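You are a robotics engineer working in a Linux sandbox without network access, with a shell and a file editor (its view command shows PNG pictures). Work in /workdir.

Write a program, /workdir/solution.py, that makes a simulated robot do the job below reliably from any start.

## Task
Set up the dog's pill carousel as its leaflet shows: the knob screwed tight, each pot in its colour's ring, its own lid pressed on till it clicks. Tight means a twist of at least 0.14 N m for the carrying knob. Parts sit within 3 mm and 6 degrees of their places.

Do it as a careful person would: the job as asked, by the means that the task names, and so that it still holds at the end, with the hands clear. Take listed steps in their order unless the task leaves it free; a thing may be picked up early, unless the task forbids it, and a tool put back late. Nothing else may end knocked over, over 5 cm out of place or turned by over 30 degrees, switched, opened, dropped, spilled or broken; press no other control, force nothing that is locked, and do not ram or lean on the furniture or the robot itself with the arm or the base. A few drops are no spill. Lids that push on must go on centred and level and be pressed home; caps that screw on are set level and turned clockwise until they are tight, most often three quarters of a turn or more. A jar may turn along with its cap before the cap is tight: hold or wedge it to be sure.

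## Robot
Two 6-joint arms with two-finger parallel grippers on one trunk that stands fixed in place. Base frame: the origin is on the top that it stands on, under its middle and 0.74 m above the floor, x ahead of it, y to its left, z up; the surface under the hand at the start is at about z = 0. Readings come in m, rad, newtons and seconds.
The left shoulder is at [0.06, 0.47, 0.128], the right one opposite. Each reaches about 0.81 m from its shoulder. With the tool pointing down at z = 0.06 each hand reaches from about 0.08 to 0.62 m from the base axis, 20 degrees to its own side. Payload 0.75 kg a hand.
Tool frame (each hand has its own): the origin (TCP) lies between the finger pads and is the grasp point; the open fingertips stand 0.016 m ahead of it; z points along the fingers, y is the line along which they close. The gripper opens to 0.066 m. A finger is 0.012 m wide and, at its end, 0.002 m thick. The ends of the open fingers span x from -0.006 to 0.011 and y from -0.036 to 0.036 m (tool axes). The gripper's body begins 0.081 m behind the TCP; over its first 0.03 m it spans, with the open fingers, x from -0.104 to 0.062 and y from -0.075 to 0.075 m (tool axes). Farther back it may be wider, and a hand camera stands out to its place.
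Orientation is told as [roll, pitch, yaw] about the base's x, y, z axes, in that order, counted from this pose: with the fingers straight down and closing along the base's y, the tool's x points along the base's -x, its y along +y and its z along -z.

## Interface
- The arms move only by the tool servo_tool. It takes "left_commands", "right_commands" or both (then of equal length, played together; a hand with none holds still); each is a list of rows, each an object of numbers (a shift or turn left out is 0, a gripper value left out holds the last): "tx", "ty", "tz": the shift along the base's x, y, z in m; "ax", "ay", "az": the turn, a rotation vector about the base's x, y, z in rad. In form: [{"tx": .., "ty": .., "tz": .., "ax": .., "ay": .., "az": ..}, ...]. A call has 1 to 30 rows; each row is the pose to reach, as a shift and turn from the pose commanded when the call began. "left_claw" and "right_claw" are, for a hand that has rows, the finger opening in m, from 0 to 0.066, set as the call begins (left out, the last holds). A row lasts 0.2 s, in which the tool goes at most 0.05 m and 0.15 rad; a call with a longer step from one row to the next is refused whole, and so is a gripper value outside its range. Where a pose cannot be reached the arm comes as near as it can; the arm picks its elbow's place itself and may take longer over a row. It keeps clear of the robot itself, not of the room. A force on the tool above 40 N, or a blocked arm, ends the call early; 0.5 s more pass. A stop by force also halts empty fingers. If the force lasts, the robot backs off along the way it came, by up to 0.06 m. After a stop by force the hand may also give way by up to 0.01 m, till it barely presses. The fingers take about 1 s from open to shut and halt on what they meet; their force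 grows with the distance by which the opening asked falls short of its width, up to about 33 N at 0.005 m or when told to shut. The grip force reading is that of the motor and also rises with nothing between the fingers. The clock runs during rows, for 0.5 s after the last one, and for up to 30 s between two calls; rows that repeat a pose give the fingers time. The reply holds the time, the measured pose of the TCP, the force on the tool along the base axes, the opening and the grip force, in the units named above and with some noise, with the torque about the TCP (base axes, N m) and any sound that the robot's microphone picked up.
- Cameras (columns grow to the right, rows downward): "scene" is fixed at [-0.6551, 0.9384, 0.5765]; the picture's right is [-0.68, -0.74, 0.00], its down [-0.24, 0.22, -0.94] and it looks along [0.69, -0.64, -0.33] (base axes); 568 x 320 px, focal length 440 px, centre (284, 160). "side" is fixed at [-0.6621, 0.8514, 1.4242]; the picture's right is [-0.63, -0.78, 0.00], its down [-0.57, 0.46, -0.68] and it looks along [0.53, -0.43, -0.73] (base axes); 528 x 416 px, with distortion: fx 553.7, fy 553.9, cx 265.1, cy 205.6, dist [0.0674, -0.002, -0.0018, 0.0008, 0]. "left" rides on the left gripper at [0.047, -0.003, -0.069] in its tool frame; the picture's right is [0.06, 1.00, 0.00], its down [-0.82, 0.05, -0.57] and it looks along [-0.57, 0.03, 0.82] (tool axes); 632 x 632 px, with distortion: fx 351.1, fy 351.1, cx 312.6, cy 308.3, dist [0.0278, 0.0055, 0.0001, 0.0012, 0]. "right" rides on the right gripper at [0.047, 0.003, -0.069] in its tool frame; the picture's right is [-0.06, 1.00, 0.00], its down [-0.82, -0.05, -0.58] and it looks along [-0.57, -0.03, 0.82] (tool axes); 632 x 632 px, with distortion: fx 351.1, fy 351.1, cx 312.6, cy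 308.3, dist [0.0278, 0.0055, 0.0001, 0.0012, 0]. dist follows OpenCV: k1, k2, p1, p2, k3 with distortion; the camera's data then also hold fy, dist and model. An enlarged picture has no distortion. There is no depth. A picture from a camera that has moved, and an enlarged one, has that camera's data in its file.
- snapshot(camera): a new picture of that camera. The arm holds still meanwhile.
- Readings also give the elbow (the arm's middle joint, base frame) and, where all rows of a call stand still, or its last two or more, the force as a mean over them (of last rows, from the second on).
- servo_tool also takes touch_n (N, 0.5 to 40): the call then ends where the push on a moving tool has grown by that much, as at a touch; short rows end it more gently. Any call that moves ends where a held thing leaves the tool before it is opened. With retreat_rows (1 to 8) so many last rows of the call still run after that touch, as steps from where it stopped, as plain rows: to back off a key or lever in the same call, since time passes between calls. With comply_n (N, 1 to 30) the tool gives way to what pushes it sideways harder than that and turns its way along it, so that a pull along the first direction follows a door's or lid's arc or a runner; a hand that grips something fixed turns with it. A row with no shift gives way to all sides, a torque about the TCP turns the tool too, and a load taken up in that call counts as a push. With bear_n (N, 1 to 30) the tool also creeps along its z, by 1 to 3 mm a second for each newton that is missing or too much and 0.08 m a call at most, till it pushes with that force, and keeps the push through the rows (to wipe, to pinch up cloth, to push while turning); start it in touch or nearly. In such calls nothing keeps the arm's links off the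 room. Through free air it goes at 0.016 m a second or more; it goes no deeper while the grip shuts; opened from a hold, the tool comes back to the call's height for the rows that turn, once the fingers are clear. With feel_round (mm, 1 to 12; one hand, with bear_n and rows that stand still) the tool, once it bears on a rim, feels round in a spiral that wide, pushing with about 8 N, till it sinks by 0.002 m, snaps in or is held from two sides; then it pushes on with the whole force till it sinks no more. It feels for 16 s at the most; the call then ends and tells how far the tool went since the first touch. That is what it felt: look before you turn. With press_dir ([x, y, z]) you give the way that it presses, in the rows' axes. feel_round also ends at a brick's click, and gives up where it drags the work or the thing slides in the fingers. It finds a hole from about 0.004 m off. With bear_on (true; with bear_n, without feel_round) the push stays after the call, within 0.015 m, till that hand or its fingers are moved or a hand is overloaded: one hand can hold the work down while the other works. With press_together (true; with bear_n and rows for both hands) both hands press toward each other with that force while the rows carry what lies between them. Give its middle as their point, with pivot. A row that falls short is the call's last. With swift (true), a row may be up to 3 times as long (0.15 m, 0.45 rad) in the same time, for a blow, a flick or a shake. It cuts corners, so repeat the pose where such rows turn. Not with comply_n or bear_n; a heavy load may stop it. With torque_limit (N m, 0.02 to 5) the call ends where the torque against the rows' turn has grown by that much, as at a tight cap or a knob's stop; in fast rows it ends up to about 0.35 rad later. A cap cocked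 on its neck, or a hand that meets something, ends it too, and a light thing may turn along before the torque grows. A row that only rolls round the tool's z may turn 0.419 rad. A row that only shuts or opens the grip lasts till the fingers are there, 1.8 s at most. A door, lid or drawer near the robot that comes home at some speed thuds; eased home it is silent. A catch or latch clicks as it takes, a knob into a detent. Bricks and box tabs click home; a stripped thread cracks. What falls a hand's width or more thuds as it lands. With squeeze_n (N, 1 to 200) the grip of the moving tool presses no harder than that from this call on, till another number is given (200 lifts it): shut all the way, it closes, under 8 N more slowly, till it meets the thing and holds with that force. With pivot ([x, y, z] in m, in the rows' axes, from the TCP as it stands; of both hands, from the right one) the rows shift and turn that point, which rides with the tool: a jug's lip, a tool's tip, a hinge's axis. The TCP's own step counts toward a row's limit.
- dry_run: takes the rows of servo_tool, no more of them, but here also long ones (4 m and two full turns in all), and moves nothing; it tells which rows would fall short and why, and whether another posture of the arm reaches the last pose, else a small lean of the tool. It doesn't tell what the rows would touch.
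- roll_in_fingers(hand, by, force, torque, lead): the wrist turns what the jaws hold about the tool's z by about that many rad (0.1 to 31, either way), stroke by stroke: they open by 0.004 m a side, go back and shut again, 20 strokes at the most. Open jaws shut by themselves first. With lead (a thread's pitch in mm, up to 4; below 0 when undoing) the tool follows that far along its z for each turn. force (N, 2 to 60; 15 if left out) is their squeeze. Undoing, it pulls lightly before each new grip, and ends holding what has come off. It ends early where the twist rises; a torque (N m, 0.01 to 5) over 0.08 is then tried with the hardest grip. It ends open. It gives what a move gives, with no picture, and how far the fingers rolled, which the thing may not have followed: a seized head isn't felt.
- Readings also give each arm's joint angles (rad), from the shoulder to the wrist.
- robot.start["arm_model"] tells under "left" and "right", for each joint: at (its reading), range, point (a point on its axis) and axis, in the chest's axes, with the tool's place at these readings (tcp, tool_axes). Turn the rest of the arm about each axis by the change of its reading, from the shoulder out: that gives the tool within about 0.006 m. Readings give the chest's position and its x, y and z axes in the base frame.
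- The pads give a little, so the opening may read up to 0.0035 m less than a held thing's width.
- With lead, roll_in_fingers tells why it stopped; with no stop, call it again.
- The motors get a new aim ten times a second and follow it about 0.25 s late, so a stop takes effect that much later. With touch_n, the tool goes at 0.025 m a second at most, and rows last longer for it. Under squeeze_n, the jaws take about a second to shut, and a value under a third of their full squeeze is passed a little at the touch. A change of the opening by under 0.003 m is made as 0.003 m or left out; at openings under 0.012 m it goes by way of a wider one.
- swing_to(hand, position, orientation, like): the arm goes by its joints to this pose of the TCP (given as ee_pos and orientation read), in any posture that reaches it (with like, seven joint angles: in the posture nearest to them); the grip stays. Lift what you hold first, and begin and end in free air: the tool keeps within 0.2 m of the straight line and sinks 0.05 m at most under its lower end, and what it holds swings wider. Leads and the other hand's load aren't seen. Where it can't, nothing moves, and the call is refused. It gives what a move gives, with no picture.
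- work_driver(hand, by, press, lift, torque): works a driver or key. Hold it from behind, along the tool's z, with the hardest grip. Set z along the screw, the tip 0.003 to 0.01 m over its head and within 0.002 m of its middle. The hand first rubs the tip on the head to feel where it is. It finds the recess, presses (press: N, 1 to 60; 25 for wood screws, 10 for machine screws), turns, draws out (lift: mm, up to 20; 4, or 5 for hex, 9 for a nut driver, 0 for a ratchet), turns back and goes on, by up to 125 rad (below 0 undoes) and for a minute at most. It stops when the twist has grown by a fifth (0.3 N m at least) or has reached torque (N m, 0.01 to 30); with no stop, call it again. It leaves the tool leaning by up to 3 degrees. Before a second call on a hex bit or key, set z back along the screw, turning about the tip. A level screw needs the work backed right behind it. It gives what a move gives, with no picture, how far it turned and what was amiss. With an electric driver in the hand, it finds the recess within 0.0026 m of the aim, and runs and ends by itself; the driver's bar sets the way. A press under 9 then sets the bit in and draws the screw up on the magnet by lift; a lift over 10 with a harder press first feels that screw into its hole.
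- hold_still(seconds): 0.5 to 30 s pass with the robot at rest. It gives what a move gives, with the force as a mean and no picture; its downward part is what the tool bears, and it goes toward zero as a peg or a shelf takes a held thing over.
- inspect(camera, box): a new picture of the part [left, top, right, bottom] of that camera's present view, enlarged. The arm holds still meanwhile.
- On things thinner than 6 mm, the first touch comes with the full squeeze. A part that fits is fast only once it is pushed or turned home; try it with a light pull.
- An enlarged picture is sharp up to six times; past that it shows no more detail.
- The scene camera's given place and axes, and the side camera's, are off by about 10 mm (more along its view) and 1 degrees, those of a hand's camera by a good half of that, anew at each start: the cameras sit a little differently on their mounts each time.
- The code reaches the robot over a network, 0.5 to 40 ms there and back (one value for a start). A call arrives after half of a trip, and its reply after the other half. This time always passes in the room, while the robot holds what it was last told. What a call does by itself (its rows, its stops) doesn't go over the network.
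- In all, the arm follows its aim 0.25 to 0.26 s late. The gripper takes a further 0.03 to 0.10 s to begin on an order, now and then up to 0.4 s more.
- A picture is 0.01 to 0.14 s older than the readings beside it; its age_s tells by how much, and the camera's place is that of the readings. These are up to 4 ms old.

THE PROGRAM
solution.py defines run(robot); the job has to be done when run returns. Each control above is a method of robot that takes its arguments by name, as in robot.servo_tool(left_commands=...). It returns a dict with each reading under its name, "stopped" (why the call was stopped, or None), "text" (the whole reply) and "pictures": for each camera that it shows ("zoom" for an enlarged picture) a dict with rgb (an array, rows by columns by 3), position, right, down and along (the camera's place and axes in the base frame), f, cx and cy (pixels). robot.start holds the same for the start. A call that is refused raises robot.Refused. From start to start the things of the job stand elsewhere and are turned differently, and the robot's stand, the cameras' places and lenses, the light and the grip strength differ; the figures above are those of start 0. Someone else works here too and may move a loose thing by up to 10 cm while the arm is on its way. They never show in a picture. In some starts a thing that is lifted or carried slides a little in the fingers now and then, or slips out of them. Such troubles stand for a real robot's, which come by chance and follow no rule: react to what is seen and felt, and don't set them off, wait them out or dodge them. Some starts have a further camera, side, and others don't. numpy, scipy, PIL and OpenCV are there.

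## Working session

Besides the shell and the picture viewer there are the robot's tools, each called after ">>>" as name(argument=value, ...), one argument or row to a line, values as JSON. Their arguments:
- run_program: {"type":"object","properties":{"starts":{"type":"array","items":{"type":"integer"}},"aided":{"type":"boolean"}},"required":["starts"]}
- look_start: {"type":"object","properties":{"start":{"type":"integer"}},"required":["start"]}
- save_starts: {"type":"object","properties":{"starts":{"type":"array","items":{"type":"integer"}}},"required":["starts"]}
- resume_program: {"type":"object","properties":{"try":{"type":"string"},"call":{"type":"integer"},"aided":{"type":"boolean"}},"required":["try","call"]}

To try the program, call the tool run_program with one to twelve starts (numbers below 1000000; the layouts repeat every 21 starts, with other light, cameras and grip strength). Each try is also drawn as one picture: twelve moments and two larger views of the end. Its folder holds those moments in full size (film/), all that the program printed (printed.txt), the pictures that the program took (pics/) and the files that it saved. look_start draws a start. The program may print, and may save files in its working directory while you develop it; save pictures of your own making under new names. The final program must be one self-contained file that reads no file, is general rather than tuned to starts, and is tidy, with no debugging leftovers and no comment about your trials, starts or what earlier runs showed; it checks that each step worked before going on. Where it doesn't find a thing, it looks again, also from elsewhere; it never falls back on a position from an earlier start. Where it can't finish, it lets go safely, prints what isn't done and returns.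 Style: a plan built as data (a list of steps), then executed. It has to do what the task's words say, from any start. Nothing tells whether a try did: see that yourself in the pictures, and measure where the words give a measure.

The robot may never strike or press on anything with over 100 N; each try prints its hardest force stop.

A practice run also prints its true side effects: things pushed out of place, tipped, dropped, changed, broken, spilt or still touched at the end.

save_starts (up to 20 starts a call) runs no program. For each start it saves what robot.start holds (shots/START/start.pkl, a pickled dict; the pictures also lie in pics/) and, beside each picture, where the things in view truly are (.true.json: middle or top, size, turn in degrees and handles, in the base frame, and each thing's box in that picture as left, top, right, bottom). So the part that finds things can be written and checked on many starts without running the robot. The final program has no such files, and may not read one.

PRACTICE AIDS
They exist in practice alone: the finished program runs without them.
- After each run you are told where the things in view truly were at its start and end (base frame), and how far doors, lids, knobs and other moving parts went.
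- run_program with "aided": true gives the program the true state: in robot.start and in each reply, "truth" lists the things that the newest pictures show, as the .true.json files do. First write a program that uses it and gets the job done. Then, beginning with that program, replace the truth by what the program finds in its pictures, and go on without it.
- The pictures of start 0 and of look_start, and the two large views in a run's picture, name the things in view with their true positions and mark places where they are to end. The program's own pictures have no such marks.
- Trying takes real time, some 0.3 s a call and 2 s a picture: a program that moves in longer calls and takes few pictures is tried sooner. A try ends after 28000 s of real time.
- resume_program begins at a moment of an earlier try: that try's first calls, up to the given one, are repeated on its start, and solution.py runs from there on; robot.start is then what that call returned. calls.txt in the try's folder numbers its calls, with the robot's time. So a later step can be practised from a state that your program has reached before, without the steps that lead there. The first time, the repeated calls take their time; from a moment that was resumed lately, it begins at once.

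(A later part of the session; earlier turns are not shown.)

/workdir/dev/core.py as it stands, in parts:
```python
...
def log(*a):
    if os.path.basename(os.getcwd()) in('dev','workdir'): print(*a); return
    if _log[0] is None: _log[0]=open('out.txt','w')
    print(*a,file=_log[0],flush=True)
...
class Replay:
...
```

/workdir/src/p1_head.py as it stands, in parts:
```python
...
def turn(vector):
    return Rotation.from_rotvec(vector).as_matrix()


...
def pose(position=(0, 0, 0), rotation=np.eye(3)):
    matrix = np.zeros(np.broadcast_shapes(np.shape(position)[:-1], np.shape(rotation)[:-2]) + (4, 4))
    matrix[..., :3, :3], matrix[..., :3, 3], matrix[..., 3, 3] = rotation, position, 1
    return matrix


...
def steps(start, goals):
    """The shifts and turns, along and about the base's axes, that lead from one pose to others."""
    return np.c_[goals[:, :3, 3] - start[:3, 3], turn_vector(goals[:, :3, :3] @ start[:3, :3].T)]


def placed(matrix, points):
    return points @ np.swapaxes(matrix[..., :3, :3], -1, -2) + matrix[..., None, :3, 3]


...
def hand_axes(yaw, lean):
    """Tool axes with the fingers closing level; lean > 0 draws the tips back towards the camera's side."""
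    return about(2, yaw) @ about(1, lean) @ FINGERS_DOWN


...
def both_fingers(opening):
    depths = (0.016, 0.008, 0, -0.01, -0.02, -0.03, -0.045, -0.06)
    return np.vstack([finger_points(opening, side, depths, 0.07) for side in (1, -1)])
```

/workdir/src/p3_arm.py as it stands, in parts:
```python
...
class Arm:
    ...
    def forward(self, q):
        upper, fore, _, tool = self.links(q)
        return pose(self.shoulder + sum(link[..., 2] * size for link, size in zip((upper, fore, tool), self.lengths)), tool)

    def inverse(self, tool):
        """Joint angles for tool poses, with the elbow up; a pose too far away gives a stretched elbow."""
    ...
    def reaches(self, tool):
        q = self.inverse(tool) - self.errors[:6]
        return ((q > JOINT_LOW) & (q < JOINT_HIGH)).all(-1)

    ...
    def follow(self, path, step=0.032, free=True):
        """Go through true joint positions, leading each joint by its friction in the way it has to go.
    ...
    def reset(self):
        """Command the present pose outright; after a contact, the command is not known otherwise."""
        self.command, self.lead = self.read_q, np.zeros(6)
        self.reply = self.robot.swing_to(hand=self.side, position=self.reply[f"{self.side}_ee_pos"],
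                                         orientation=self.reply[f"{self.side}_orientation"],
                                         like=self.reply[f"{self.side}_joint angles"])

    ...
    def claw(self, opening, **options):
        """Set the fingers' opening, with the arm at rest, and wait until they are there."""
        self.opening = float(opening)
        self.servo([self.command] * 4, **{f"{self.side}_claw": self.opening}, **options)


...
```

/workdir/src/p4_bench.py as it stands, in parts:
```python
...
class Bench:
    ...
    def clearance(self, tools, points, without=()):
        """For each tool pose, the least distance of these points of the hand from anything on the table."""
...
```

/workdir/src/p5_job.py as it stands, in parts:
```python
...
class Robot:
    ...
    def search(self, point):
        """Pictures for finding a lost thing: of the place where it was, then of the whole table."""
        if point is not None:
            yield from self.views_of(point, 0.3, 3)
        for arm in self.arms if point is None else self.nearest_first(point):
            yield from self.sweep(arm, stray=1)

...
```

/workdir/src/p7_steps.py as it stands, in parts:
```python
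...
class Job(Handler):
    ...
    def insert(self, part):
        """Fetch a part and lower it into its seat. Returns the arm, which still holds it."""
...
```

View /workdir/dev/t.png

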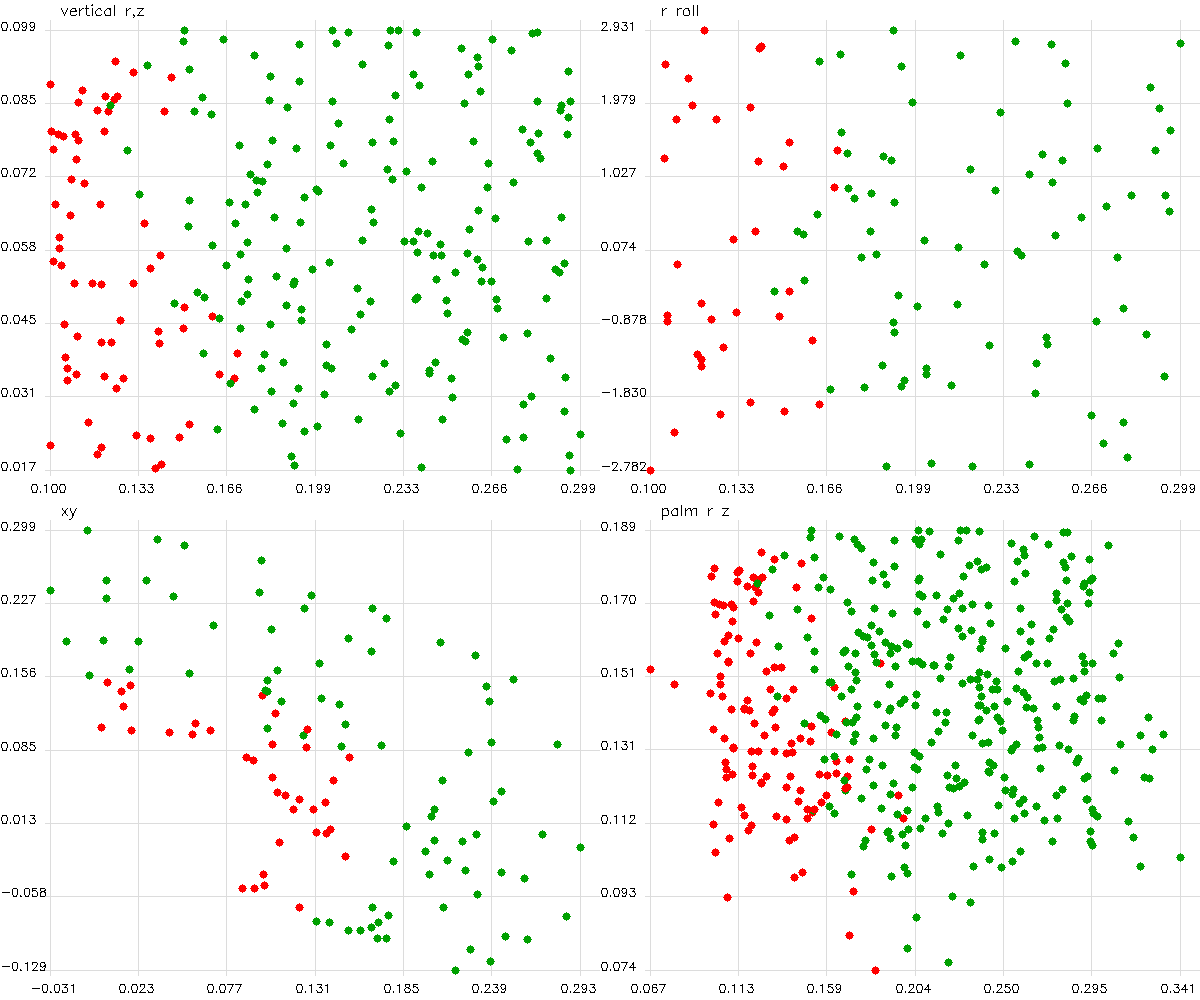

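```bash
cd /workdir/dev; cat > dry4.py <<'E'
from core import *
import re
out=pickle.load(open('/workdir/runs/025_start24/dry.pkl','rb'))
R=Job(Replay(24)); arm=R.arms[1]
D=[(q,'body' in t, float(re.search(r'short by ([\d.]+)',t).group(1)) if 'body' in t else 0,t) for q,t in out if 'body' in t or 'every' in t]
Q=np.array([d[0] for d in D]); bad=np.array([d[1] for d in D]); sh=np.array([d[2] for d in D])
T=arm.forward(Q); T[:,:3,3]-=arm.shoulder*[1,1,0]
from scipy.optimize import minimize
def cl(x):
    out=[]
    for px,py,z,r in x[2:].reshape(-1,4):
        p=placed(T,np.array([[px,py,z],[px,-py,z]]))
        out.append((np.sqrt((p[...,0]-x[0])**2+p[...,1]**2+np.maximum(p[...,2]-x[1],0)**2)-r).min(1))
    return np.min(out,0)
for n,x0 in ((1,[0,.08,0,.05,-.08,.12]),(2,[0,.08,0,.05,-.09,.12,0,.03,0,.12]),(3,[0,.08,0,.05,-.09,.12,0,.03,0,.12,0,0,-.15,.14])):
    x0=np.array(x0)
    def loss(x):
        c=cl(x); return np.logaddexp(0,np.where(bad,c,-c)/0.0015).sum()+(((x-x0)/.04)**2).sum()
    best=min((minimize(loss,x0+np.random.default_rng(k).normal(0,.02,len(x0)),method='BFGS') for k in range(20)),key=lambda r:r.fun)
    c=cl(best.x); print(n,best.x.round(3),best.fun,((c<0)!=bad).sum(),'worst bad',np.sort(c[bad])[-6:].round(3),'worst ok',np.sort(c[~bad])[:6].round(3))
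for i in np.argsort(-np.where(bad,c,-c))[:8]: print(Q[i].round(2),T[i,:3,3].round(3),c[i].round(3),D[i][3][28:110])
E
python dry4.py
```

```text
1 [ 0.011  0.035 -0.004  0.022 -0.063  0.161] 117.73477051302115 23 worst bad [0.004 0.005 0.01  0.01  0.018 0.048] worst ok [-0.021 -0.006 -0.005 -0.005 -0.005 -0.004]
2 [ 0.01   0.041 -0.021  0.    -0.172  0.195  0.002  0.038 -0.016  0.129] 33.250512300774055 10 worst bad [-0.     0.001  0.001  0.001  0.002  0.005] worst ok [-0.006 -0.004 -0.003 -0.001 -0.     0.001]
3 [ 0.012  0.04   0.014  0.051 -0.068  0.13   0.     0.039 -0.001  0.123 -0.05  -0.    -0.152  0.166] 17.71979576176422 6 worst bad [-0.002 -0.001 -0.     0.     0.002  0.003] worst ok [-0.004 -0.002 -0.001  0.002  0.002  0.003]
[ 1.98 -0.22  2.58 -0.68  0.83  1.9 ] [0.022 0.182 0.037] -0.004 
[ 0.66 -0.18  2.56 -0.55  0.58 -1.83] [0.193 0.078 0.027] 0.003  row 14 (row 14: the arm would meet the robot's body; short by 0.006 m and 0.017 r
[-0.11 -0.16  2.58 -0.68  0.62 -1.54] [ 0.182 -0.093  0.024] -0.002 
[-0.09 -0.4   2.46 -0.38  1.11  1.72] [ 0.141 -0.079  0.081] 0.002  row 14 (row 14: the arm would meet the robot's body; short by 0.004 m and 0.0 rad
[ 0.66 -0.54  2.49 -0.45  1.21  1.69] [0.148 0.012 0.096] -0.001 
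[ 0.95 -0.2   2.47  0.    0.87  0.88] [0.099 0.137 0.034] 0.0  row 14 (row 14: the arm would meet the robot's body; short by 0.009 m and 0.0 rad
[-1.13  0.26  2.54  1.15  1.02 -2.75] [ 0.204 -0.068  0.019] -0.0  row 14 (row 14: the arm would meet the robot's body; short by 0.017 m and 0.122 r
[ 1.47 -0.53  2.46  0.    1.21 -0.56] [0.012 0.125 0.087] -0.001  row 14 (row 14: the arm would meet the robot's body; short by 0.018 m and 0.0 rad
```

```bash
cd /workdir; cat > solution.py <<'E'
import sys; sys.path.insert(0,'/workdir/dev')
from core import *
def run(robot):
    R=Job(robot); arm=R.arms[1]; arm.reset(); R.bench.backdrop[:]=0.8
    arm.follow(np.array([0.5,-0.16,1.7,0,1.6,0.]))
    rng=np.random.default_rng(len(robot.start['pictures'])+int(robot.start['right_ee_pos'][0]*1e4)); out=[]
    tests=[]
    while len(tests)<500:
        r,az=rng.uniform(.05,.22),rng.uniform(-1.9,1.0)
        t=pose([r*np.cos(az),r*np.sin(az),rng.choice([rng.uniform(.017,.1),rng.uniform(.1,.3)])],hand_axes(rng.uniform(-3.14,3.14),rng.choice([0,rng.uniform(-.8,.8)])))
        if arm.reaches(t) and placed(t,BODY_POINTS)[:,2].min()>.01: tests.append(t)
    for k,t in enumerate(tests):
        q=arm.inverse(t); mid=np.r_[0.9,0.1,1.5,0,1.5,q[5]]
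        path=np.vstack([np.linspace(arm.command,mid,7)[1:],np.linspace(mid,q,9)[1:]])
        rows=steps(arm.forward(arm.command),arm.forward(path))
        try: r=robot.dry_run(right_commands=[dict(zip(ROW_KEYS,map(float,x))) for x in rows])
        except robot.Refused as e: r={'text':'REFUSED '+str(e)}
        out.append((q,r['text']))
    pickle.dump(out,open('dry.pkl','wb'))
    arm.follow(np.array([-.6,-0.16,1.7,0,1.6,1.5]))
    arm.follow(arm.inverse(pose(arm.shoulder*[1,1,0]+[.1,-.08,.15],hand_axes(-2.2,0))),free=False)
    arm.follow(arm.inverse(pose(arm.shoulder*[1,1,0]+[.1,-.08,.06],hand_axes(-2.2,0))),free=False)
    log({k:v for k,v in arm.reply.items() if k not in('pictures','truth')})
E
```

```text
(no output)
```

>>> run_program(
  starts=[24],
)

```text
start 24: the program ran to its end; ended at 29 s after 505 calls; force stops 0; side effects: none; picture: runs/026_start24/film.png
truly, at the start (base frame, m): pill carousel base middle [0.328, -0.071, 0.016], turned -88.0 degrees; day pot middle [0.125, 0.041, 0.017], turned 62.0 degrees; day pot middle [0.495, 0.204, 0.017], turned 25.0 degrees; day pot middle [0.354, 0.329, 0.017], turned -11.0 degrees; day pot middle [0.398, 0.212, 0.017], turned -47.0 degrees; day pot middle [0.224, 0.247, 0.017], turned 96.0 degrees; day pot middle [0.34, 0.124, 0.017], turned -87.0 degrees; day pot middle [0.423, 0.099, 0.017], turned -19.0 degrees; day lid middle [0.278, -0.304, 0.006], turned -177.0 degrees; day lid middle [0.488, -0.096, 0.006], turned 76.0 degrees; day lid middle [0.484, -0.32, 0.006], turned 155.0 degrees; day lid middle [0.464, -0.428, 0.006], turned 33.0 degrees; day lid middle [0.082, -0.286, 0.006], turned 142.0 degrees; day lid middle [0.136, -0.141, 0.006], turned -112.0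 degrees; day lid middle [0.405, -0.283, 0.006], turned -51.0 degrees; carrying knob middle [0.216, -0.526, 0.017], turned 129.0 degrees
truly, at the end (base frame, m): pill carousel base middle [0.328, -0.071, 0.016], turned -88.0 degrees; day pot middle [0.125, 0.041, 0.017], turned 62.0 degrees; day pot middle [0.495, 0.204, 0.017], turned 25.0 degrees; day pot middle [0.354, 0.329, 0.017], turned -11.0 degrees; day pot middle [0.398, 0.212, 0.017], turned -47.0 degrees; day pot middle [0.224, 0.247, 0.017], turned 96.0 degrees; day pot middle [0.34, 0.124, 0.017], turned -87.0 degrees; day pot middle [0.423, 0.099, 0.017], turned -19.0 degrees; day lid middle [0.278, -0.304, 0.006], turned -177.0 degrees; day lid middle [0.488, -0.096, 0.006], turned 76.0 degrees; day lid middle [0.484, -0.32, 0.006], turned 155.0 degrees; day lid middle [0.464, -0.428, 0.006], turned 33.0 degrees; day lid middle [0.082, -0.286, 0.006], turned 142.0 degrees; day lid middle [0.136, -0.141, 0.006], turned -112.0 degrees; day lid middle [0.405, -0.283, 0.006], turned -51.0 degrees; carrying knob middle [0.216, -0.526, 0.017], turned 129.0 degrees
```

View /workdir/start0/pics/000_side.png

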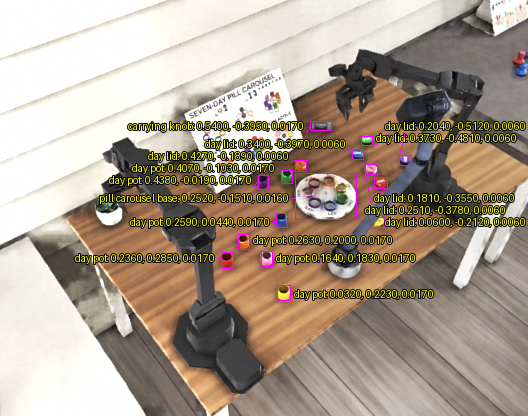

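```bash
cd /workdir/dev; cat ../runs/026_start24/out.txt; cat > dry5.py <<'E'
from core import *
import re
from collections import Counter
out=pickle.load(open('/workdir/runs/026_start24/dry.pkl','rb'))
R=Job(Replay(24)); arm=R.arms[1]
print(Counter(('body' if "body" in t else 'ok' if 'every' in t else 'joint' if 'joint' in t else t) for q,t in out))
D=[(q,'body' in t,t) for q,t in out if 'body' in t or 'every' in t]
Q=np.array([d[0] for d in D]); bad=np.array([d[1] for d in D]); T=arm.forward(Q)
R.bench.backdrop[:]=.9
c=R.bench.clearance(T,np.vstack([BODY_POINTS,both_fingers(OPEN)]))
print(np.sort(c[bad])[-10:].round(3),np.sort(c[~bad])[:10].round(3))
for i in np.where(bad)[0][:5]: print(D[i][2])
E
python dry5.py
```

```text
{'stopped': None, 'text': "clock: 29.3\nleft_ee_pos: [0.3484, 0.05, 0.2137]\nleft_orientation: [0.019, 0.016, -0.007]\nleft_contact_force: [-0.8, 1.2, -0.3]\nleft_moment: [0.0, 0.01, -0.02]\nleft_grip_width: 0.066\nleft_gripper_force: 0.0\nleft_joint angles: [0.969, 0.63, 0.0, 0.677, 0.003, 1.859, 0.96]\nleft_elbow: [0.1871, 0.2851, 0.3352]\nright_ee_pos: [0.165, -0.556, 0.1059]\nright_orientation: [0.021, -0.003, -2.205]\nright_contact_force: [1.3, 0.9, 1.8]\nright_moment: [0.04, 0.02, -0.04]\nright_grip_width: 0.066\nright_gripper_force: 0.0\nright_joint angles: [-0.682, -0.731, 0.0, 2.592, -0.002, 1.262, 1.52]\nright_elbow: [-0.0609, -0.3721, 0.391]\nright hand out of reach, approached as far as the arm can: row 2 (row 2: the arm would meet the robot's body; short by 0.013 m and 0.0 rad)\nright joints allow a turn about the tool's z of: [1.396, -4.538]\nchest position: [-0.0, 0.0001, 0.1279]\nchest axes: [[1.0, 0.0, 0.0], [0.0, 1.0, 0.0], [0.0, 0.0, 1.0]]", 'clock': 29.3, 'left_ee_pos': [0.3484, 0.05, 0.2137], 'left_orientation': [0.019, 0.016,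 -0.007], 'left_contact_force': [-0.8, 1.2, -0.3], 'left_moment': [0.0, 0.01, -0.02], 'left_grip_width': 0.066, 'left_gripper_force': 0.0, 'left_joint angles': [0.969, 0.63, 0.0, 0.677, 0.003, 1.859, 0.96], 'left_elbow': [0.1871, 0.2851, 0.3352], 'right_ee_pos': [0.165, -0.556, 0.1059], 'right_orientation': [0.021, -0.003, -2.205], 'right_contact_force': [1.3, 0.9, 1.8], 'right_moment': [0.04, 0.02, -0.04], 'right_grip_width': 0.066, 'right_gripper_force': 0.0, 'right_joint angles': [-0.682, -0.731, 0.0, 2.592, -0.002, 1.262, 1.52], 'right_elbow': [-0.0609, -0.3721, 0.391], 'right hand out of reach, approached as far as the arm can': "row 2 (row 2: the arm would meet the robot's body; short by 0.013 m and 0.0 rad)", "right joints allow a turn about the tool's z of": [1.396, -4.538], 'chest position': [-0.0, 0.0001, 0.1279], 'chest axes': [[1.0, 0.0, 0.0], [0.0, 1.0, 0.0], [0.0, 0.0, 1.0]]}
Counter({'ok': 366, 'body': 69, 'joint': 65})
[-0.009 -0.008 -0.007 -0.006 -0.005 -0.004 -0.003 -0.003 -0.002  0.002] [-0.028 -0.026 -0.02  -0.016 -0.013 -0.012 -0.011 -0.011 -0.01  -0.009]
right hand would fall short: row 14 (row 14: the arm would meet the robot's body; short by 0.013 m and 0.017 rad; no clear posture reaches the last pose from here)
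right hand would fall short: row 14 (row 14: the arm would meet the robot's body; short by 0.014 m and 0.017 rad; no clear posture reaches the last pose from here; it does with the tool turned by [0.035, 0.262, 0.035] rad about the base axes)
right hand would fall short: row 14 (row 14: the arm would meet the robot's body; short by 0.016 m and 0.035 rad; no clear posture reaches the last pose from here)
right hand would fall short: row 14 (row 14: the arm would meet the robot's body; short by 0.028 m and 0.052 rad; no clear posture reaches the last pose from here; it does with the tool turned by [-0.192, 0.175, 0.0] rad about the base axes)
right hand would fall short: row 14 (row 14: the arm would meet the robot's body; short by 0.012 m and 0.017 rad; no clear posture reaches the last pose from here; it does with the tool turned by [-0.087, 0.244, 0.0] rad about the base axes)
```

```bash
cd /workdir; head -c 1500 runs/021_start24/calls.txt; echo; grep -c "reach" runs/02[01]*/calls.txt runs/019*/calls.txt; ls runs; du -sh runs; df -h /workdir | tail -1; nproc; free -g
```

```text
1 0.8 s swing_to
2 1.6 s swing_to
3 4.1 s servo_tool
4 4.2 s snapshot
5 11.0 s servo_tool
6 14.8 s servo_tool
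7 14.8 s snapshot
8 21.7 s servo_tool
9 28.3 s servo_tool
10 29.9 s servo_tool
11 29.9 s snapshot
12 36.8 s servo_tool
13 43.4 s servo_tool
14 43.4 s snapshot
15 50.2 s servo_tool
16 51.8 s servo_tool
17 51.8 s snapshot
18 55.4 s servo_tool
19 55.4 s snapshot
20 61.0 s servo_tool
21 61.0 s snapshot
22 67.8 s servo_tool
23 73.8 s servo_tool
24 73.8 s snapshot
25 76.6 s servo_tool
26 76.7 s snapshot
27 83.5 s servo_tool
28 85.8 s servo_tool
29 85.8 s snapshot
30 87.7 s servo_tool
31 87.7 s snapshot
32 90.2 s servo_tool
33 90.2 s snapshot
34 97.0 s servo_tool
35 99.2 s servo_tool
36 99.2 s snapshot
37 106.1 s servo_tool
38 112.6 s servo_tool
39 114.0 s servo_tool
40 114.0 s snapshot
41 119.3 s servo_tool
42 119.3 s snapshot
43 126.3 s servo_tool
44 129.2 s servo_tool
45 129.3 s snapshot
46 133.3 s servo_tool
47 133.3 s snapshot
48 137.3 s servo_tool
49 137.4 s snapshot
50 144.0 s servo_tool
51 144.0 s snapshot
52 150.8 s servo_tool
53 153.2 s servo_tool
54 153.2 s snapshot
55 157.2 s servo_tool
56 157.2 s snapshot
57 159.8 s servo_tool
58 159.8 s snapshot
59 162.4 s servo_tool
60 162.4 s snapshot
61 164.6 s servo_tool
62 164.6 s snapshot
63 167.6 s servo_tool
64 167.7 s snapshot
65 172.1 s servo_tool
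66 173.9 s servo_tool
67 173.9 s snapshot
68 176.4 s servo_tool
69 176.4 s snapshot
70 178.8 s servo_tool
71 178.8 s snapshot
72 181.0 s servo_tool
73 181.0 s snapshot
74 18
runs/020_start3/calls.txt:0
runs/021_start22/calls.txt:0
runs/021_start23/calls.txt:0
runs/021_start24/calls.txt:0
runs/021_start25/calls.txt:0
runs/021_start26/calls.txt:0
runs/021_start27/calls.txt:0
runs/019_start0/calls.txt:0
runs/019_start3/calls.txt:0
003_start0
004_start0
005_start12
005_start5
005_start7
005_start8
006_start7
007_start7
008_start0
008_start18
009_start3
010_start3
011_start0
012_start0
013_start0
014_start0
015_start0
016_start0
017_start0
018_start0
019_start0
019_start3
020_start3
021_start22
021_start23
021_start24
021_start25
021_start26
021_start27
025_start24
026_start24
1.6G	runs
/dev/vda        252G  3.6G   78G   5% /
2
               total        used        free      shared  buff/cache   available
Mem:               3           0           3           0           0           3
Swap:              0           0           0
```

```bash
cd /workdir; sed -n 1,200p runs/019_start0/out.txt | cut -c1-220 | sed -n 18,140p
```

```text
calib right 0.76 0.83 [ 0.2127 -0.0905] [ 1.62  0.39  1.67 -0.65  1.2  -1.24]
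agree [-0.00683665 -0.00153336] 0.19246625410949775
[ 0.2133 -0.0907  0.    ] [('the red pot', [0.234, 0.285, 0.017]), ('the orange pot', [0.26, 0.2, 0.017]), ('the yellow pot', [0.029, 0.223, 0.017]), ('the green pot', [0.405, -0.102, 0.017]), ('the blue pot', [0.256, 0.
the knob relay right inf 0.35 lean 1.05 at [ 0.539 -0.394  0.017] to [ 0.47  -0.339  0.072] q [[-0.1, 0.59, 1.67, 0.75, 0.75, 1.54], [-0.1, 0.66, 1.64, 1.11, 1.3, -2.26]] t 181.5
  refit 0.95 246 [2.3 0.4 0.4 0.5 2.  0. ]
  refit 0.89 284 [-0.  -0.1 -0.1 -0.5  1.  -0. ]
  at grip [ 0.4  0.8 -0.2 -3.7 -0.2  0.4]
  refit 0.8 234 [-0.3  0.9 -0.3 -8.   0.4  0. ]
  held 0.81 0.87 234 [  0.1  -0.    0.1  -2.6 -21.6   0. ] 0.0295
  held 0.8 0.86 235 [-0.6 -0.  -0.1  1.1 -1.  -0. ] 0.0295
  down [-0.6 -1.4  0.   3.2 -4.7 -3.1] [-0.4, -1.5, 5.3]
the knob direct right 0.0 inf lean 0.0 at [ 0.471 -0.331  0.039] to [ 0.213 -0.091  0.097] q [[0.33, 0.54, 1.43, 0.0, 1.18, 0.32], [1.19, 0.44, 1.5, 0.0, 1.2, 0.01]] t 225.6
  refit 0.9 120 [-2.1 -0.9  0.4 -0.8  0.1  0. ]
  refit 0.93 181 [-0.  -0.   0.9  0.7 -1.1  0. ]
  at grip [-0.2  0.4  0.2 -3.6 -2.6 -0.4]
  refit 0.89 127 [ 0.3 -0.9  0.1 -0.2 -0.3  0. ]
  held 0.97 0.95 127 [ 0.   0.  -0.  -0.2 -1.7 -0. ] 0.0295
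  held 0.57 0.57 127 [-0.   0.2 -0.1  3.1  0.5  0. ] 0.0295
  base 0.81 703 [-0.3  0.1 -0.2  3.3  1.3  0.1]
  over [-0.6 -1.9 22.8]
  held 0.46 0.5 127 [ 0.   0.4 -0.4 -0.4 -1.7  0. ] 0.0295
  base 0.76 735 [-0.1  0.1  0.3  0.9  1.2  0.1]
  over [ 0.4 -0.2 14.7]
  enter [ 0.2 -0.7  8.1] [0.1, -1.2, 7.4]
  rest [ 0.2 -0.7  8.1] [0.6, 0.6, 9.3]
  turn 2.66 [1.8, 3.8, 4.0] [-0.01, -0.03, 0.07] lift 6.8
  base 0.7 820 [-0.   0.2  0.1 -0.9 -4.7  0. ]
  seat the knob 0.42 132 [  1.3   0.1   6.3   0.1 -16.9  -0. ]
  base 0.65 826 [-0.  -0.  -0.2 -2.3  0.9  0.2]
  seat the knob 0.37 135 [  1.2  -1.2   5.5 -13.4  -8.7  -0. ]
  base 0.62 852 [ 0.1 -0.   0.  -0.3 -0.4 -0.6]
  seat the knob 0.6 185 [  1.   -0.9   6.4  -5.5 -10.7   0. ]
  turn 1.48 [-1.2, -4.0, -1.4] [0.49, -0.14, 0.06] lift 5.6
  turn 2.67 [-0.1, -3.7, -0.7] [0.16, 0.05, 0.07] lift 5.3
  base 0.59 821 [ 0.1 -0.2  0.2 -0.5 -0.   0.3]
  seat the knob 0.62 196 [ 0.  -0.1  5.8  6.  -0.4  0. ]
  turn 1.49 [1.7, 1.5, 0.3] [0.3, -0.17, 0.09] lift 4.9
  turn 2.66 [1.4, 3.1, 0.4] [-0.03, -0.28, 0.11] lift 4.7
  base 0.61 844 [-0.4 -0.3 -0.1  0.3  0.4 -6.2]
  seat the knob 0.65 186 [  1.3  -1.    4.   -5.2 -12.1  -0. ]
  turn 1.49 [0.5, -2.2, -0.2] [0.12, -0.11, 0.07] lift 3.2
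  turn 2.67 [0.5, -0.9, 1.5] [0.08, -0.17, 0.09] lift 2.9
  base 0.62 854 [ 0.1 -0.  -0.   0.2 -0.2 -0.1]
  seat the knob 0.59 190 [  1.1  -1.    3.6 -11.7 -15.6  -0. ]
  turn 1.49 [-1.3, -4.4, 0.2] [0.35, 0.0, 0.07] lift 2.8
  turn 2.67 [0.0, -2.3, 2.8] [-0.02, 0.18, 0.06] lift 2.5
  base 0.61 842 [-0.1 -0.1  0.   0.1  0.2 -1.4]
  seat the knob 0.53 192 [ 0.6 -0.8  2.2 -5.1 -5.2 -0. ]
  turn 1.48 [0.5, -1.5, -0.7] [0.32, 0.0, 0.06] lift 1.4
  turn 2.67 [-1.0, -0.4, -2.8] [0.13, 0.01, 0.11] lift 1.2
  base 0.61 870 [  0.1  -1.5  -0.1   0.1   0.2 -27.1]
  seat the knob 0.54 190 [ 0.3 -0.4  1.3  2.1 -1.1  0. ]
  turn -0.91 [2.1, 4.6, 0.7] [-0.11, 0.18, 0.08] lift 0.9
  turn 0.89 [2.2, 4.7, 0.0] [0.17, 0.05, 0.04] lift 0.5
  turn 2.67 [0.8, -0.5, -0.4] [0.04, -0.04, 0.08] lift 0.2
  base 0.6 867 [ 0.6  0.2  0.1 -0.6  0.  -5.1]
  seat the knob 0.61 190 [-0.1  0.   0.3  5.   4.5  0. ]
  turn -0.9 [0.6, -1.2, 0.2] [0.17, -0.03, 0.07] lift -0.1
  !! right 451.6 None stopped in row 21 (right hand): the torque grew by the amount asked; the commanded pose is now the measured one
  turn 0.26 [-0.2, -0.1, 0.3] [0.06, -0.15, -0.3] lift -0.3
  !! right 452.9 None stopped in row 2 (right hand): the torque grew by the amount asked; the commanded pose is now the measured one
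  turn 0.26 [-0.7, -0.8, -0.1] [0.09, -0.06, 0.07] lift -0.3
  turn 0.28 [1.1, -0.5, -0.1] [0.05, -0.04, 0.3] lift -0.3
  !! right 455.0 None stopped in row 2 (right hand): the torque grew by the amount asked; the commanded pose is now the measured one
  turn 0.31 [-0.4, 0.4, -0.7] [0.1, -0.07, -0.05] lift -0.3
  !! right 456.1 None stopped in row 2 (right hand): the torque grew by the amount asked; the commanded pose is now the measured one
  turn 0.31 [-0.6, -0.3, 0.2] [0.09, -0.05, 0.0] lift -0.3
  !! right 457.1 None stopped in row 2 (right hand): the torque grew by the amount asked; the commanded pose is now the measured one
  turn 0.32 [0.6, -0.4, 0.1] [0.11, -0.06, -0.01] lift -0.3
  !! right 458.2 None stopped in row 2 (right hand): the torque grew by the amount asked; the commanded pose is now the measured one
  turn 0.32 [0.6, -1.1, 0.0] [0.11, -0.04, 0.0] lift -0.3
  !! right 459.3 None stopped in row 2 (right hand): the torque grew by the amount asked; the commanded pose is now the measured one
  turn 0.32 [-0.8, -0.6, -0.4] [0.05, -0.03, -0.01] lift -0.3
  !! right 460.4 None stopped in row 2 (right hand): the torque grew by the amount asked; the commanded pose is now the measured one
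  turn 0.33 [-0.5, -1.2, -0.1] [0.11, -0.02, 0.02] lift -0.3
  !! right 461.5 None stopped in row 2 (right hand): the torque grew by the amount asked; the commanded pose is now the measured one
  turn 0.33 [0.0, -0.5, -0.1] [0.13, -0.05, 0.06] lift -0.3
  !! right 462.6 None stopped in row 2 (right hand): the torque grew by the amount asked; the commanded pose is now the measured one
  turn 0.34 [-0.7, -0.6, 1.3] [0.1, -0.01, 0.07] lift -0.3
  !! right 463.8 None stopped in row 2 (right hand): the torque grew by the amount asked; the commanded pose is now the measured one
  turn 0.34 [-0.3, 0.2, 0.2] [0.08, -0.04, 0.01] lift -0.3
  !! right 464.8 None stopped in row 2 (right hand): the torque grew by the amount asked; the commanded pose is now the measured one
  turn 0.34 [-0.3, -0.9, -0.2] [0.09, -0.05, -0.02] lift -0.3
  !! right 465.9 None stopped in row 2 (right hand): the torque grew by the amount asked; the commanded pose is now the measured one
  turn 0.35 [-0.1, -0.4, 0.6] [0.07, -0.02, 0.02] lift -0.3
  !! right 467.0 None stopped in row 2 (right hand): the torque grew by the amount asked; the commanded pose is now the measured one
  turn 0.35 [-0.4, -1.2, 0.3] [0.12, -0.04, 0.02] lift -0.3
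  !! right 468.1 None stopped in row 2 (right hand): the torque grew by the amount asked; the commanded pose is now the measured one
  turn 0.36 [0.3, -0.7, -0.1] [0.07, 0.0, 0.0] lift -0.3
  !! right 469.2 None stopped in row 2 (right hand): the torque grew by the amount asked; the commanded pose is now the measured one
  turn 0.36 [-0.6, -1.6, 0.3] [0.09, -0.02, 0.01] lift -0.3
  !! right 470.3 None stopped in row 2 (right hand): the torque grew by the amount asked; the commanded pose is now the measured one
  turn 0.36 [-0.2, -0.3, -0.6] [0.13, -0.01, 0.06] lift -0.3
  !! right 471.4 None stopped in row 2 (right hand): the torque grew by the amount asked; the commanded pose is now the measured one
  turn 0.37 [-0.2, -0.6, 0.6] [0.09, -0.01, 0.07] lift -0.4
  !! right 472.6 None stopped in row 2 (right hand): the torque grew by the amount asked; the commanded pose is now the measured one
  turn 0.37 [-0.8, -0.2, 0.5] [0.1, -0.01, -0.04] lift -0.4
  !! right 473.6 None stopped in row 2 (right hand): the torque grew by the amount asked; the commanded pose is now the measured one
  turn 0.37 [0.0, -0.7, 0.2] [0.09, -0.01, -0.02] lift -0.4
  !! right 474.7 None stopped in row 2 (right hand): the torque grew by the amount asked; the commanded pose is now the measured one
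  turn 0.38 [0.3, -0.4, -0.4] [0.08, -0.07, -0.05] lift -0.4
  !! right 475.8 None stopped in row 2 (right hand): the torque grew by the amount asked; the commanded pose is now the measured one
  turn 0.39 [-0.7, -0.2, -0.1] [0.08, -0.02, -0.01] lift -0.4
  !! right 476.9 None stopped in row 2 (right hand): the torque grew by the amount asked; the commanded pose is now the measured one
  turn 0.39 [0.5, 0.2, -1.2] [0.08, -0.06, -0.05] lift -0.4
  !! right 478.0 None stopped in row 2 (right hand): the torque grew by the amount asked; the commanded pose is now the measured one
  turn 0.39 [-0.4, -0.7, 0.2] [0.09, -0.01, 0.02] lift -0.4
  !! right 479.1 None stopped in row 2 (right hand): the torque grew by the amount asked; the commanded pose is now the measured one
  turn 0.4 [-0.6, -1.5, -0.9] [0.13, -0.07, -0.03] lift -0.4
  !! right 480.2 None stopped in row 2 (right hand): the torque grew by the amount asked; the commanded pose is now the measured one
  turn 0.4 [-0.4, -1.0, -0.4] [0.08, -0.02, -0.03] lift -0.4
  !! right 481.3 None stopped in row 2 (right hand): the torque grew by the amount asked; the commanded pose is now the measured one
  turn 0.41 [0.3, -0.8, -0.1] [0.12, 0.0, 0.01] lift -0.4
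  !! right 482.4 None stopped in row 2 (right hand): the torque grew by the amount asked; the commanded pose is now the measured one
  turn 0.41 [1.0, -0.6, -0.4] [0.11, 0.04, 0.0] lift -0.4
  !! right 483.4 None stopped in row 2 (right hand): the torque grew by the amount asked; the commanded pose is now the measured one
  turn 0.41 [0.2, -0.5, -0.5] [0.08, -0.05, -0.06] lift -0.4
  !! right 484.5 None stopped in row 2 (right hand): the torque grew by the amount asked; the commanded pose is now the measured one
  turn 0.42 [-0.3, -0.7, -0.1] [0.11, -0.05, -0.01] lift -0.4
  !! right 485.6 None stopped in row 2 (right hand): the torque grew by the amount asked; the commanded pose is now the measured one
  turn 0.43 [-0.3, -0.4, 0.0] [0.13, -0.09, -0.05] lift -0.4
  !! right 486.7 None stopped in row 2 (right hand): the torque grew by the amount asked; the commanded pose is now the measured one
  turn 0.43 [-0.7, -1.1, 0.1] [0.05, -0.06, -0.02] lift -0.4
```

```bash
cd /workdir; for s in 22 23 24 25 26 27; do echo == $s; grep -E "TROUBLE|END|NO SNAP|SLID" runs/021_start$s/out.txt | cut -c1-150 | uniq -c -w 60 | head -14; done; grep -n -A28 "^the purple lid" runs/021_start24/out.txt | cut -c1-170 | head -60
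```

```text
== 22
      5 TROUBLE seat the orange pot the orange pot is not where it was 543.7
      1 END ['seat the orange pot', 'press the orange lid on']
== 23
      5 TROUBLE set the knob on its stud there is no good grip on the knob 182.2
      1 TROUBLE seat the red pot the left arm was stopped: stopped in row 2 (left hand): the force on the tool passed its limit at 48 N (the readings are from
      1   SLID
      5 TROUBLE press the yellow lid on the yellow lid is not where it was 606.0
      1 END ['set the knob on its stud', 'screw the knob tight', 'press the yellow lid on']
== 24
      5 TROUBLE set the knob on its stud the fingers missed the knob 199.0
      1 TROUBLE seat the red pot the right arm was stopped: stopped in row 12 (right hand): the force on the tool passed its limit at 62 N (the readings are f
      4 TROUBLE seat the orange pot the orange pot is not where it was 390.2
      1 TROUBLE seat the orange pot the orange pot is not to be seen 558.2
      1   SLID
      1 TROUBLE seat the yellow pot the left arm was stopped: stopped in row 2 (left hand): the force on the tool passed its limit at 44 N (the readings are f
      1   SLID
      1 TROUBLE seat the green pot the left arm was stopped: stopped in row 2 (left hand): the force on the tool passed its limit at 46 N (the readings are fr
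      2   SLID
      1 TROUBLE press the purple lid on the purple lid is not in its place 1015.9
      4 TROUBLE press the purple lid on the purple lid is not to be seen 1065.7
      1   SLID
      1 TROUBLE press the pink lid on the pink lid is not in its place 1291.5
      1   SLID
== 25
      1 TROUBLE calibrate the arms the left arm has no clear way 84.8
      1 TROUBLE calibrate the arms the left arm has no clear way 153.8
      1 TROUBLE calibrate the arms the left arm has no clear way 199.3
      1 TROUBLE calibrate the arms the left arm has no clear way 270.8
      1 TROUBLE calibrate the arms the left arm has no clear way 318.8
      2 TROUBLE take the hands clear the left arm has no clear way 318.8
      1 END ['calibrate the arms', 'survey the table', 'set the knob on its stud', 'screw the knob tight', 'seat the red pot', 'seat the orange pot', 'seat th
== 26
      1   SLID
      1 TROUBLE press the blue lid on the right arm was stopped: stopped in row 5 (right hand): the held thing left the tool; the commanded pose is now the me
      5 TROUBLE press the pink lid on the pink lid is not to be seen 1104.4
      1 END ['press the pink lid on']
== 27
      1 TROUBLE set the knob on its stud the right arm was stopped: stopped in row 5 (right hand): the held thing left the tool; the commanded pose is now the
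      1 TROUBLE screw the knob tight the knob is not in its place 522.1
314:the purple lid direct right 0.61 lean -0.0 at [ 0.137 -0.14   0.007] to [ 0.314 -0.013  0.063] q [[1.34, 0.37, 1.9, 0.0, 0.87, -0.05], [1.06, 0.85, 0.94, -0.0, 1.35, 
315-  refit 0.79 122 [ 0.1  0.2 -0.3  0.1  0.5  0. ]
316-  refit 0.78 162 [-0.1  0.2  0.1  0.2  0.6  0. ]
317-  at grip [-0.6  0.2 -0.5 -0.8 -1.6 -4.6]
318-  refit 0.87 113 [ 0.5  0.2  0.3  0.1  0.1 -0. ]
319-  held 0.89 0.92 113 [ 0.  -0.  -0.1 -3.2  0.6  0. ] 0.0408
320-  held 0.55 0.66 75 [  0.1   0.1  -0.4   0.4 -51.6  -0. ] 0.0408
321-  base 0.61 426 [ 0.1  0.2  0.2  0.4 -1.  -1.5]
322-  over [ 0.2  2.2 20.6]
323-  held 0.64 0.79 72 [ 0.3  1.1 -1.3 -1.9 33.  -0. ] 0.0408
324-  base 0.55 451 [-0.2 -0.2 -0.1 -0.2  0.1  0.5]
325-  over [ 0.3 -0.  11.5]
326-  enter [0.1 0.7 8.1] [1.5, 1.8, 6.3]
327-  rest [-0.1  1.6  7.5] [-1.1, -4.6, 2.6]
328-  felt [-2.2  0.8  1.9] [2.9, 0.4, 6.1]
329-  rest [-2.1  1.2  1.9] [0.1, -4.1, 8.0]
330-  press 12 [-0.2 -0.5 -0.4] [3.5, 2.7, 12.0] [0.24, -0.09, 0.03]
331-  press 16 [-0.3  0.3 -2. ] [-1.1, -2.4, 13.1] [0.13, 0.08, 0.01]
332-  press 20 [-0.4 -1.1 -3.8] [3.0, 2.7, 17.7] [0.07, 0.0, -0.03]
333-  !! right 1010.4 snap None
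334-  press 24 [-0.  -1.3 -5. ] [1.2, -1.0, 19.4] [0.12, 0.11, 0.05]
335-  base 0.47 449 [ 0.  -0.1  0.  -1.9  1.1  1.1]
336-  seat the purple lid 0.02 80 [ 0.5 -0.9 -0.5  7.1  6.2  0. ]
337-TROUBLE press the purple lid on the purple lid is not in its place 1015.9
338-  found base [ 0.33  -0.069  0.001] 0.38
339-TROUBLE press the purple lid on the purple lid is not to be seen 1065.7
340-  found base [ 0.33 -0.07 -0.  ] 0.37
341-TROUBLE press the purple lid on the purple lid is not to be seen 1122.2
342-  found base [ 0.33  -0.069 -0.   ] 0.38
```

```bash
cd /workdir; grep -h -E "  seat the .* (lid|pot)" runs/021_start2[2456]/out.txt runs/019_start0/out.txt | cut -c1-110 | awk '{printf "%s | ", $0; if (NR%2==0) print ""}' | sed 's/  */ /g; s/ seat the//g'
```

```text
 red pot 1.0 62 [-0.5 0.1 0.3 2.9 0.6 0. ] | yellow pot 0.78 63 [ 0. 0.1 0.3 2.3 16.5 -0. ] | 
 green pot 0.82 65 [-0. -0.5 0.5 6.5 0.9 -0. ] | blue pot 0.86 64 [ 0.3 0.2 0.6 -1.4 -0.7 -0. ] | 
 purple pot 0.74 61 [ 0.4 0.2 -1. 2.1 2.5 0. ] | pink pot 0.3 54 [ -0.5 0.8 -2.6 -22.1 -12.5 0. ] | 
 red lid 0.82 91 [-0.2 0.2 0.6 11.1 -4. 0. ] | yellow lid 0.57 95 [0.1 0.1 0.7 5.3 4.8 0. ] | 
 green lid 0.96 94 [-0.3 0.2 0.8 -3.2 -5.5 -0. ] | blue lid 0.92 91 [-0.2 0.3 0.8 -6.1 2.5 0. ] | 
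 purple lid 0.68 93 [-0.4 0.4 0.6 3.3 -8.6 -0. ] | pink lid 0.49 93 [ 0.2 0.6 0.8 6.6 0.4 -0. ] | 
 red pot 0.97 58 [-0.1 0.6 0.6 -3.1 8.8 -0. ] | yellow pot 0.79 56 [-0.1 -0.3 -0.4 -0.5 0.8 0. ] | 
 green pot 0.85 60 [-0.1 0.1 0.3 2.2 -1.1 -0. ] | blue pot 0.85 55 [-0.2 -0.3 0.3 4.4 -6.9 0. ] | 
 purple pot 0.82 60 [ 0.5 0.1 0.4 -2.8 5.5 -0. ] | pink pot 0.27 56 [ -0.3 0.8 -2.1 -17.6 -7.6 -0. ] | 
 red lid 0.85 88 [ 0.4 0.2 0.9 12.5 -9.6 0. ] | yellow lid 0.94 83 [ 0.2 -0.4 1. -1.5 -2.8 -0. ] | 
 green lid 0.78 86 [-0.2 -0.6 0.5 -6.2 8.2 -0. ] | blue lid 0.74 86 [ 0.1 -0.6 0.5 -11.3 -15.2 0. ] | 
 purple lid 0.02 80 [ 0.5 -0.9 -0.5 7.1 6.2 0. ] | pink lid 0.16 64 [ 0.2 0.5 -0.4 0.9 4.6 -0. ] | 
 red pot 0.93 74 [-0. -0.2 0.5 6.8 8.4 0. ] | orange pot 0.71 63 [ 0.2 -0.2 -0.1 -0.7 4.7 -0. ] | 
 yellow pot 0.74 69 [-0.3 -0.3 0.2 3.5 -4.2 0. ] | green pot 0.8 65 [-0.3 -0.3 0.4 3.4 -1.1 -0. ] | 
 blue pot 0.79 62 [ 0.3 -0.4 0.3 4. -4.4 -0. ] | purple pot 0.91 66 [ -0.1 0.2 0.3 -11.3 1.4 -0. ] | 
 pink pot 0.86 64 [ 0. 0.3 0.8 -9.3 -0.5 0. ] | red lid 0.97 93 [ 0.3 -0.2 0.9 4.9 1.6 0. ] | 
 orange lid 0.75 93 [ 0.5 -0.2 0.8 -4. 8.3 0. ] | yellow lid 0.95 91 [ 0.6 -0.4 0.7 -22.4 8.7 0. ] | 
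 green lid 0.84 88 [ 0.6 -0.1 0.5 -17.1 -5. -0. ] | blue lid 0.7 92 [ 0.7 -0.3 0.5 -4.2 -12.8 -0. ] | 
 purple lid 0.67 92 [-0.1 -0.1 0.8 -9.3 -8.2 0. ] | red pot 0.94 48 [ -0. 0.6 1.1 -13.7 -1.3 0. ] | 
 orange pot 0.57 60 [-0.1 -0.3 -0.2 10.5 -2.1 -0. ] | yellow pot 0.98 61 [ 0.7 -0.2 0.9 -4.8 3.5 0. ] | 
 green pot 0.91 64 [ 0.6 -0. 0.2 -4. 0.3 0. ] | blue pot 0.88 60 [ 0.6 0.3 -0.5 -9.1 7.6 0. ] | 
 purple pot 0.82 68 [ 0. -0.7 0.5 -7.5 5.8 -0. ] | pink pot 0.41 61 [ 0.1 0. 0.9 -5.4 3.3 -0. ] | 
 red lid 0.82 88 [-0.3 -0.3 0.9 5.8 1.7 -0. ] | orange lid 0.56 87 [-0.2 -0.6 0.7 -7.2 -3.7 0. ] | 
 yellow lid 0.88 89 [ -0.4 -0.2 0.9 -13. -15.8 -0. ] | green lid 0.85 89 [ 0.5 0.1 0.7 1.2 -15.7 0. ] | 
 blue lid 0.7 89 [ 0.1 -0.3 0.6 -5. -9.1 -0. ] | purple lid 0.97 86 [ 0.5 0.2 0.9 -8.5 8.1 0. ] | 
 pink lid 0.4 89 [ 0.2 -0.5 0.9 0.2 2.5 -0. ] | 
```

```bash
cd /workdir; cat > solution.py <<'E'
import sys; sys.path.insert(0,'/workdir/dev')
from core import *
def run(robot):
    R=Job(robot); arm=R.arms[1]; arm.reset(); R.bench.backdrop[:]=0.8
    arm.follow(np.array([0.,-0.16,1.7,0,1.6,0.]))
    rng=np.random.default_rng(5); out=[]
    for opening in (0.066,0.044,0.026):
      arm.claw(opening)
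      tests=[]
      while len(tests)<500:
        r,az=rng.uniform(.115,.19),rng.uniform(-.9,1.6)
        d=rng.uniform(0,6.28); 
        t=pose(arm.shoulder*[1,1,0]+[r*np.cos(az),r*np.sin(az),rng.uniform(.017,.04)],turn(rng.uniform(0,.8)*np.array([np.cos(d),np.sin(d),0]))@hand_axes(rng.uniform(-3.14,3.14),0))
        p=placed(t,np.array([[0,0,-.1]]))[0]-arm.shoulder
        if arm.reaches(t) and placed(t,BODY_POINTS)[:,2].min()>.005 and norm(p[:2])>.15 and abs(arm.inverse(t)[5])<2.6: tests.append(t)
      for k,t in enumerate(tests):
        q=arm.inverse(t); mid=np.r_[q[0],-0.16,1.7,0,1.6,q[5]]
        path=np.vstack([np.linspace(arm.command,mid,7)[1:],np.linspace(mid,q,9)[1:]])
        rows=steps(arm.forward(arm.command),arm.forward(path))
        try: r=robot.dry_run(right_commands=[dict(zip(ROW_KEYS,map(float,x))) for x in rows])
        except robot.Refused as e: r={'text':'REFUSED '+str(e)}
        out.append((opening,q,r['text']))
      pickle.dump(out,open('dry.pkl','wb'))
E
cat shots/2/pics/000_side.true.json | python -c "import json,sys; print(json.load(sys.stdin)['things'][-1])"; ls shots/2/pics; grep -h "^the knob" runs/021_start2*/out.txt | cut -c1-200 | uniq -w 40
```

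```text
{'name': 'carrying knob', 'centre': [0.203, -0.437, 0.017], 'size': [0.036, 0.036, 0.079], 'yaw': -95.0, 'tilt': 92, 'foot_top_z': [-0.002, 0.036], 'box': [321, 162, 345, 190]}
000_left.json
000_left.png
000_left.true.json
000_right.json
000_right.png
000_right.true.json
000_scene.json
000_scene.png
000_scene.true.json
000_side.json
000_side.png
000_side.true.json
the knob relay right 0.1 lean -1.0 at [ 0.217 -0.328  0.017] to [ 0.402 -0.177  0.072] q [[0.1, 0.22, 2.27, 0.59, 1.08, 0.62], [1.09, 0.6, 1.7, -1.2, 1.11, 2.17]] t 183.3
the knob direct right 0.0 lean -0.0 at [ 0.41  -0.181  0.039] to [ 0.239 -0.141  0.097] q [[0.69, 0.6, 1.33, 0.0, 1.22, 0.01], [1.07, 0.33, 1.65, 0.0, 1.16, -0.04]] t 222.3
the knob relay right 0.45 lean 1.72 at [ 0.217 -0.526  0.017] to [ 0.347 -0.424  0.025] q [[-0.33, -0.19, 2.51, 0.07, 0.92, 0.52], [0.08, 0.23, 2.08, 0.15, 0.84, 1.46]] t 172.1
the knob relay right 0.43 lean 1.72 at [ 0.219 -0.524  0.018] to [ 0.347 -0.424  0.025] q [[-0.32, -0.18, 2.5, 0.08, 0.92, 0.53], [0.08, 0.23, 2.08, 0.15, 0.84, 1.46]] t 209.4
the knob relay right 0.42 lean 1.72 at [ 0.218 -0.524  0.018] to [ 0.347 -0.424  0.025] q [[-0.32, -0.18, 2.5, 0.08, 0.93, 0.52], [0.08, 0.23, 2.08, 0.15, 0.84, 1.46]] t 232.7
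the knob relay right 0.41 lean 1.72 at [ 0.219 -0.524  0.018] to [ 0.347 -0.424  0.025] q [[-0.32, -0.18, 2.5, 0.08, 0.93, 0.52], [0.08, 0.23, 2.08, 0.15, 0.84, 1.46]] t 279.6
the knob relay right 0.05 lean 1.57 at [ 0.504 -0.367  0.016] to [ 0.48  -0.326  0.025] q [[0.23, 0.57, 1.56, -0.0, 0.97, 0.04], [0.31, 0.64, 1.44, 0.05, 1.06, -1.65]] t 170.4
the knob relay right 0.11 lean -1.0 at [ 0.471 -0.3    0.016] to [0.176 0.025 0.072] q [[0.07, 0.77, 1.37, 0.61, 1.27, 1.0], [1.01, 0.76, 1.41, 1.14, 1.16, -2.04]] t 208.7
the knob direct left 0.0 lean -0.0 at [0.171 0.031 0.039] to [0.331 0.017 0.097] q [[-1.32, 0.59, 1.33, 0.0, 1.21, 0.08], [-1.03, 0.85, 0.83, 0.0, 1.46, 0.03]] t 187.2
the knob relay right 0.11 lean -1.0 at [ 0.141 -0.168  0.017] to [0.147 0.026 0.072] q [[0.92, 0.09, 2.44, 1.19, 0.51, 1.19], [1.06, 0.8, 1.34, 1.08, 1.27, -2.06]] t 175.5
the knob direct right 0.0 lean -0.0 at [0.14  0.03  0.039] to [ 0.323 -0.064  0.097] q [[1.41, 0.78, 1.03, 0.0, 1.34, 0.01], [1.0, 0.68, 1.13, 0.0, 1.34, -0.04]] t 220.0
the knob relay left 0.12 lean -1.0 at [0.127 0.057 0.017] to [ 0.088 -0.057  0.072] q [[-1.71, 0.39, 2.01, 0.99, 0.61, 1.36], [-1.19, 0.9, 1.15, -1.04, 1.34, 2.0]] t 249.2
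the knob direct right 0.0 lean -0.0 at [ 0.079 -0.059  0.039] to [ 0.323 -0.064  0.097] q [[1.52, 0.47, 1.53, 0.0, 1.14, -0.39], [1.0, 0.68, 1.13, 0.0, 1.34, -0.04]] t 245.4
```

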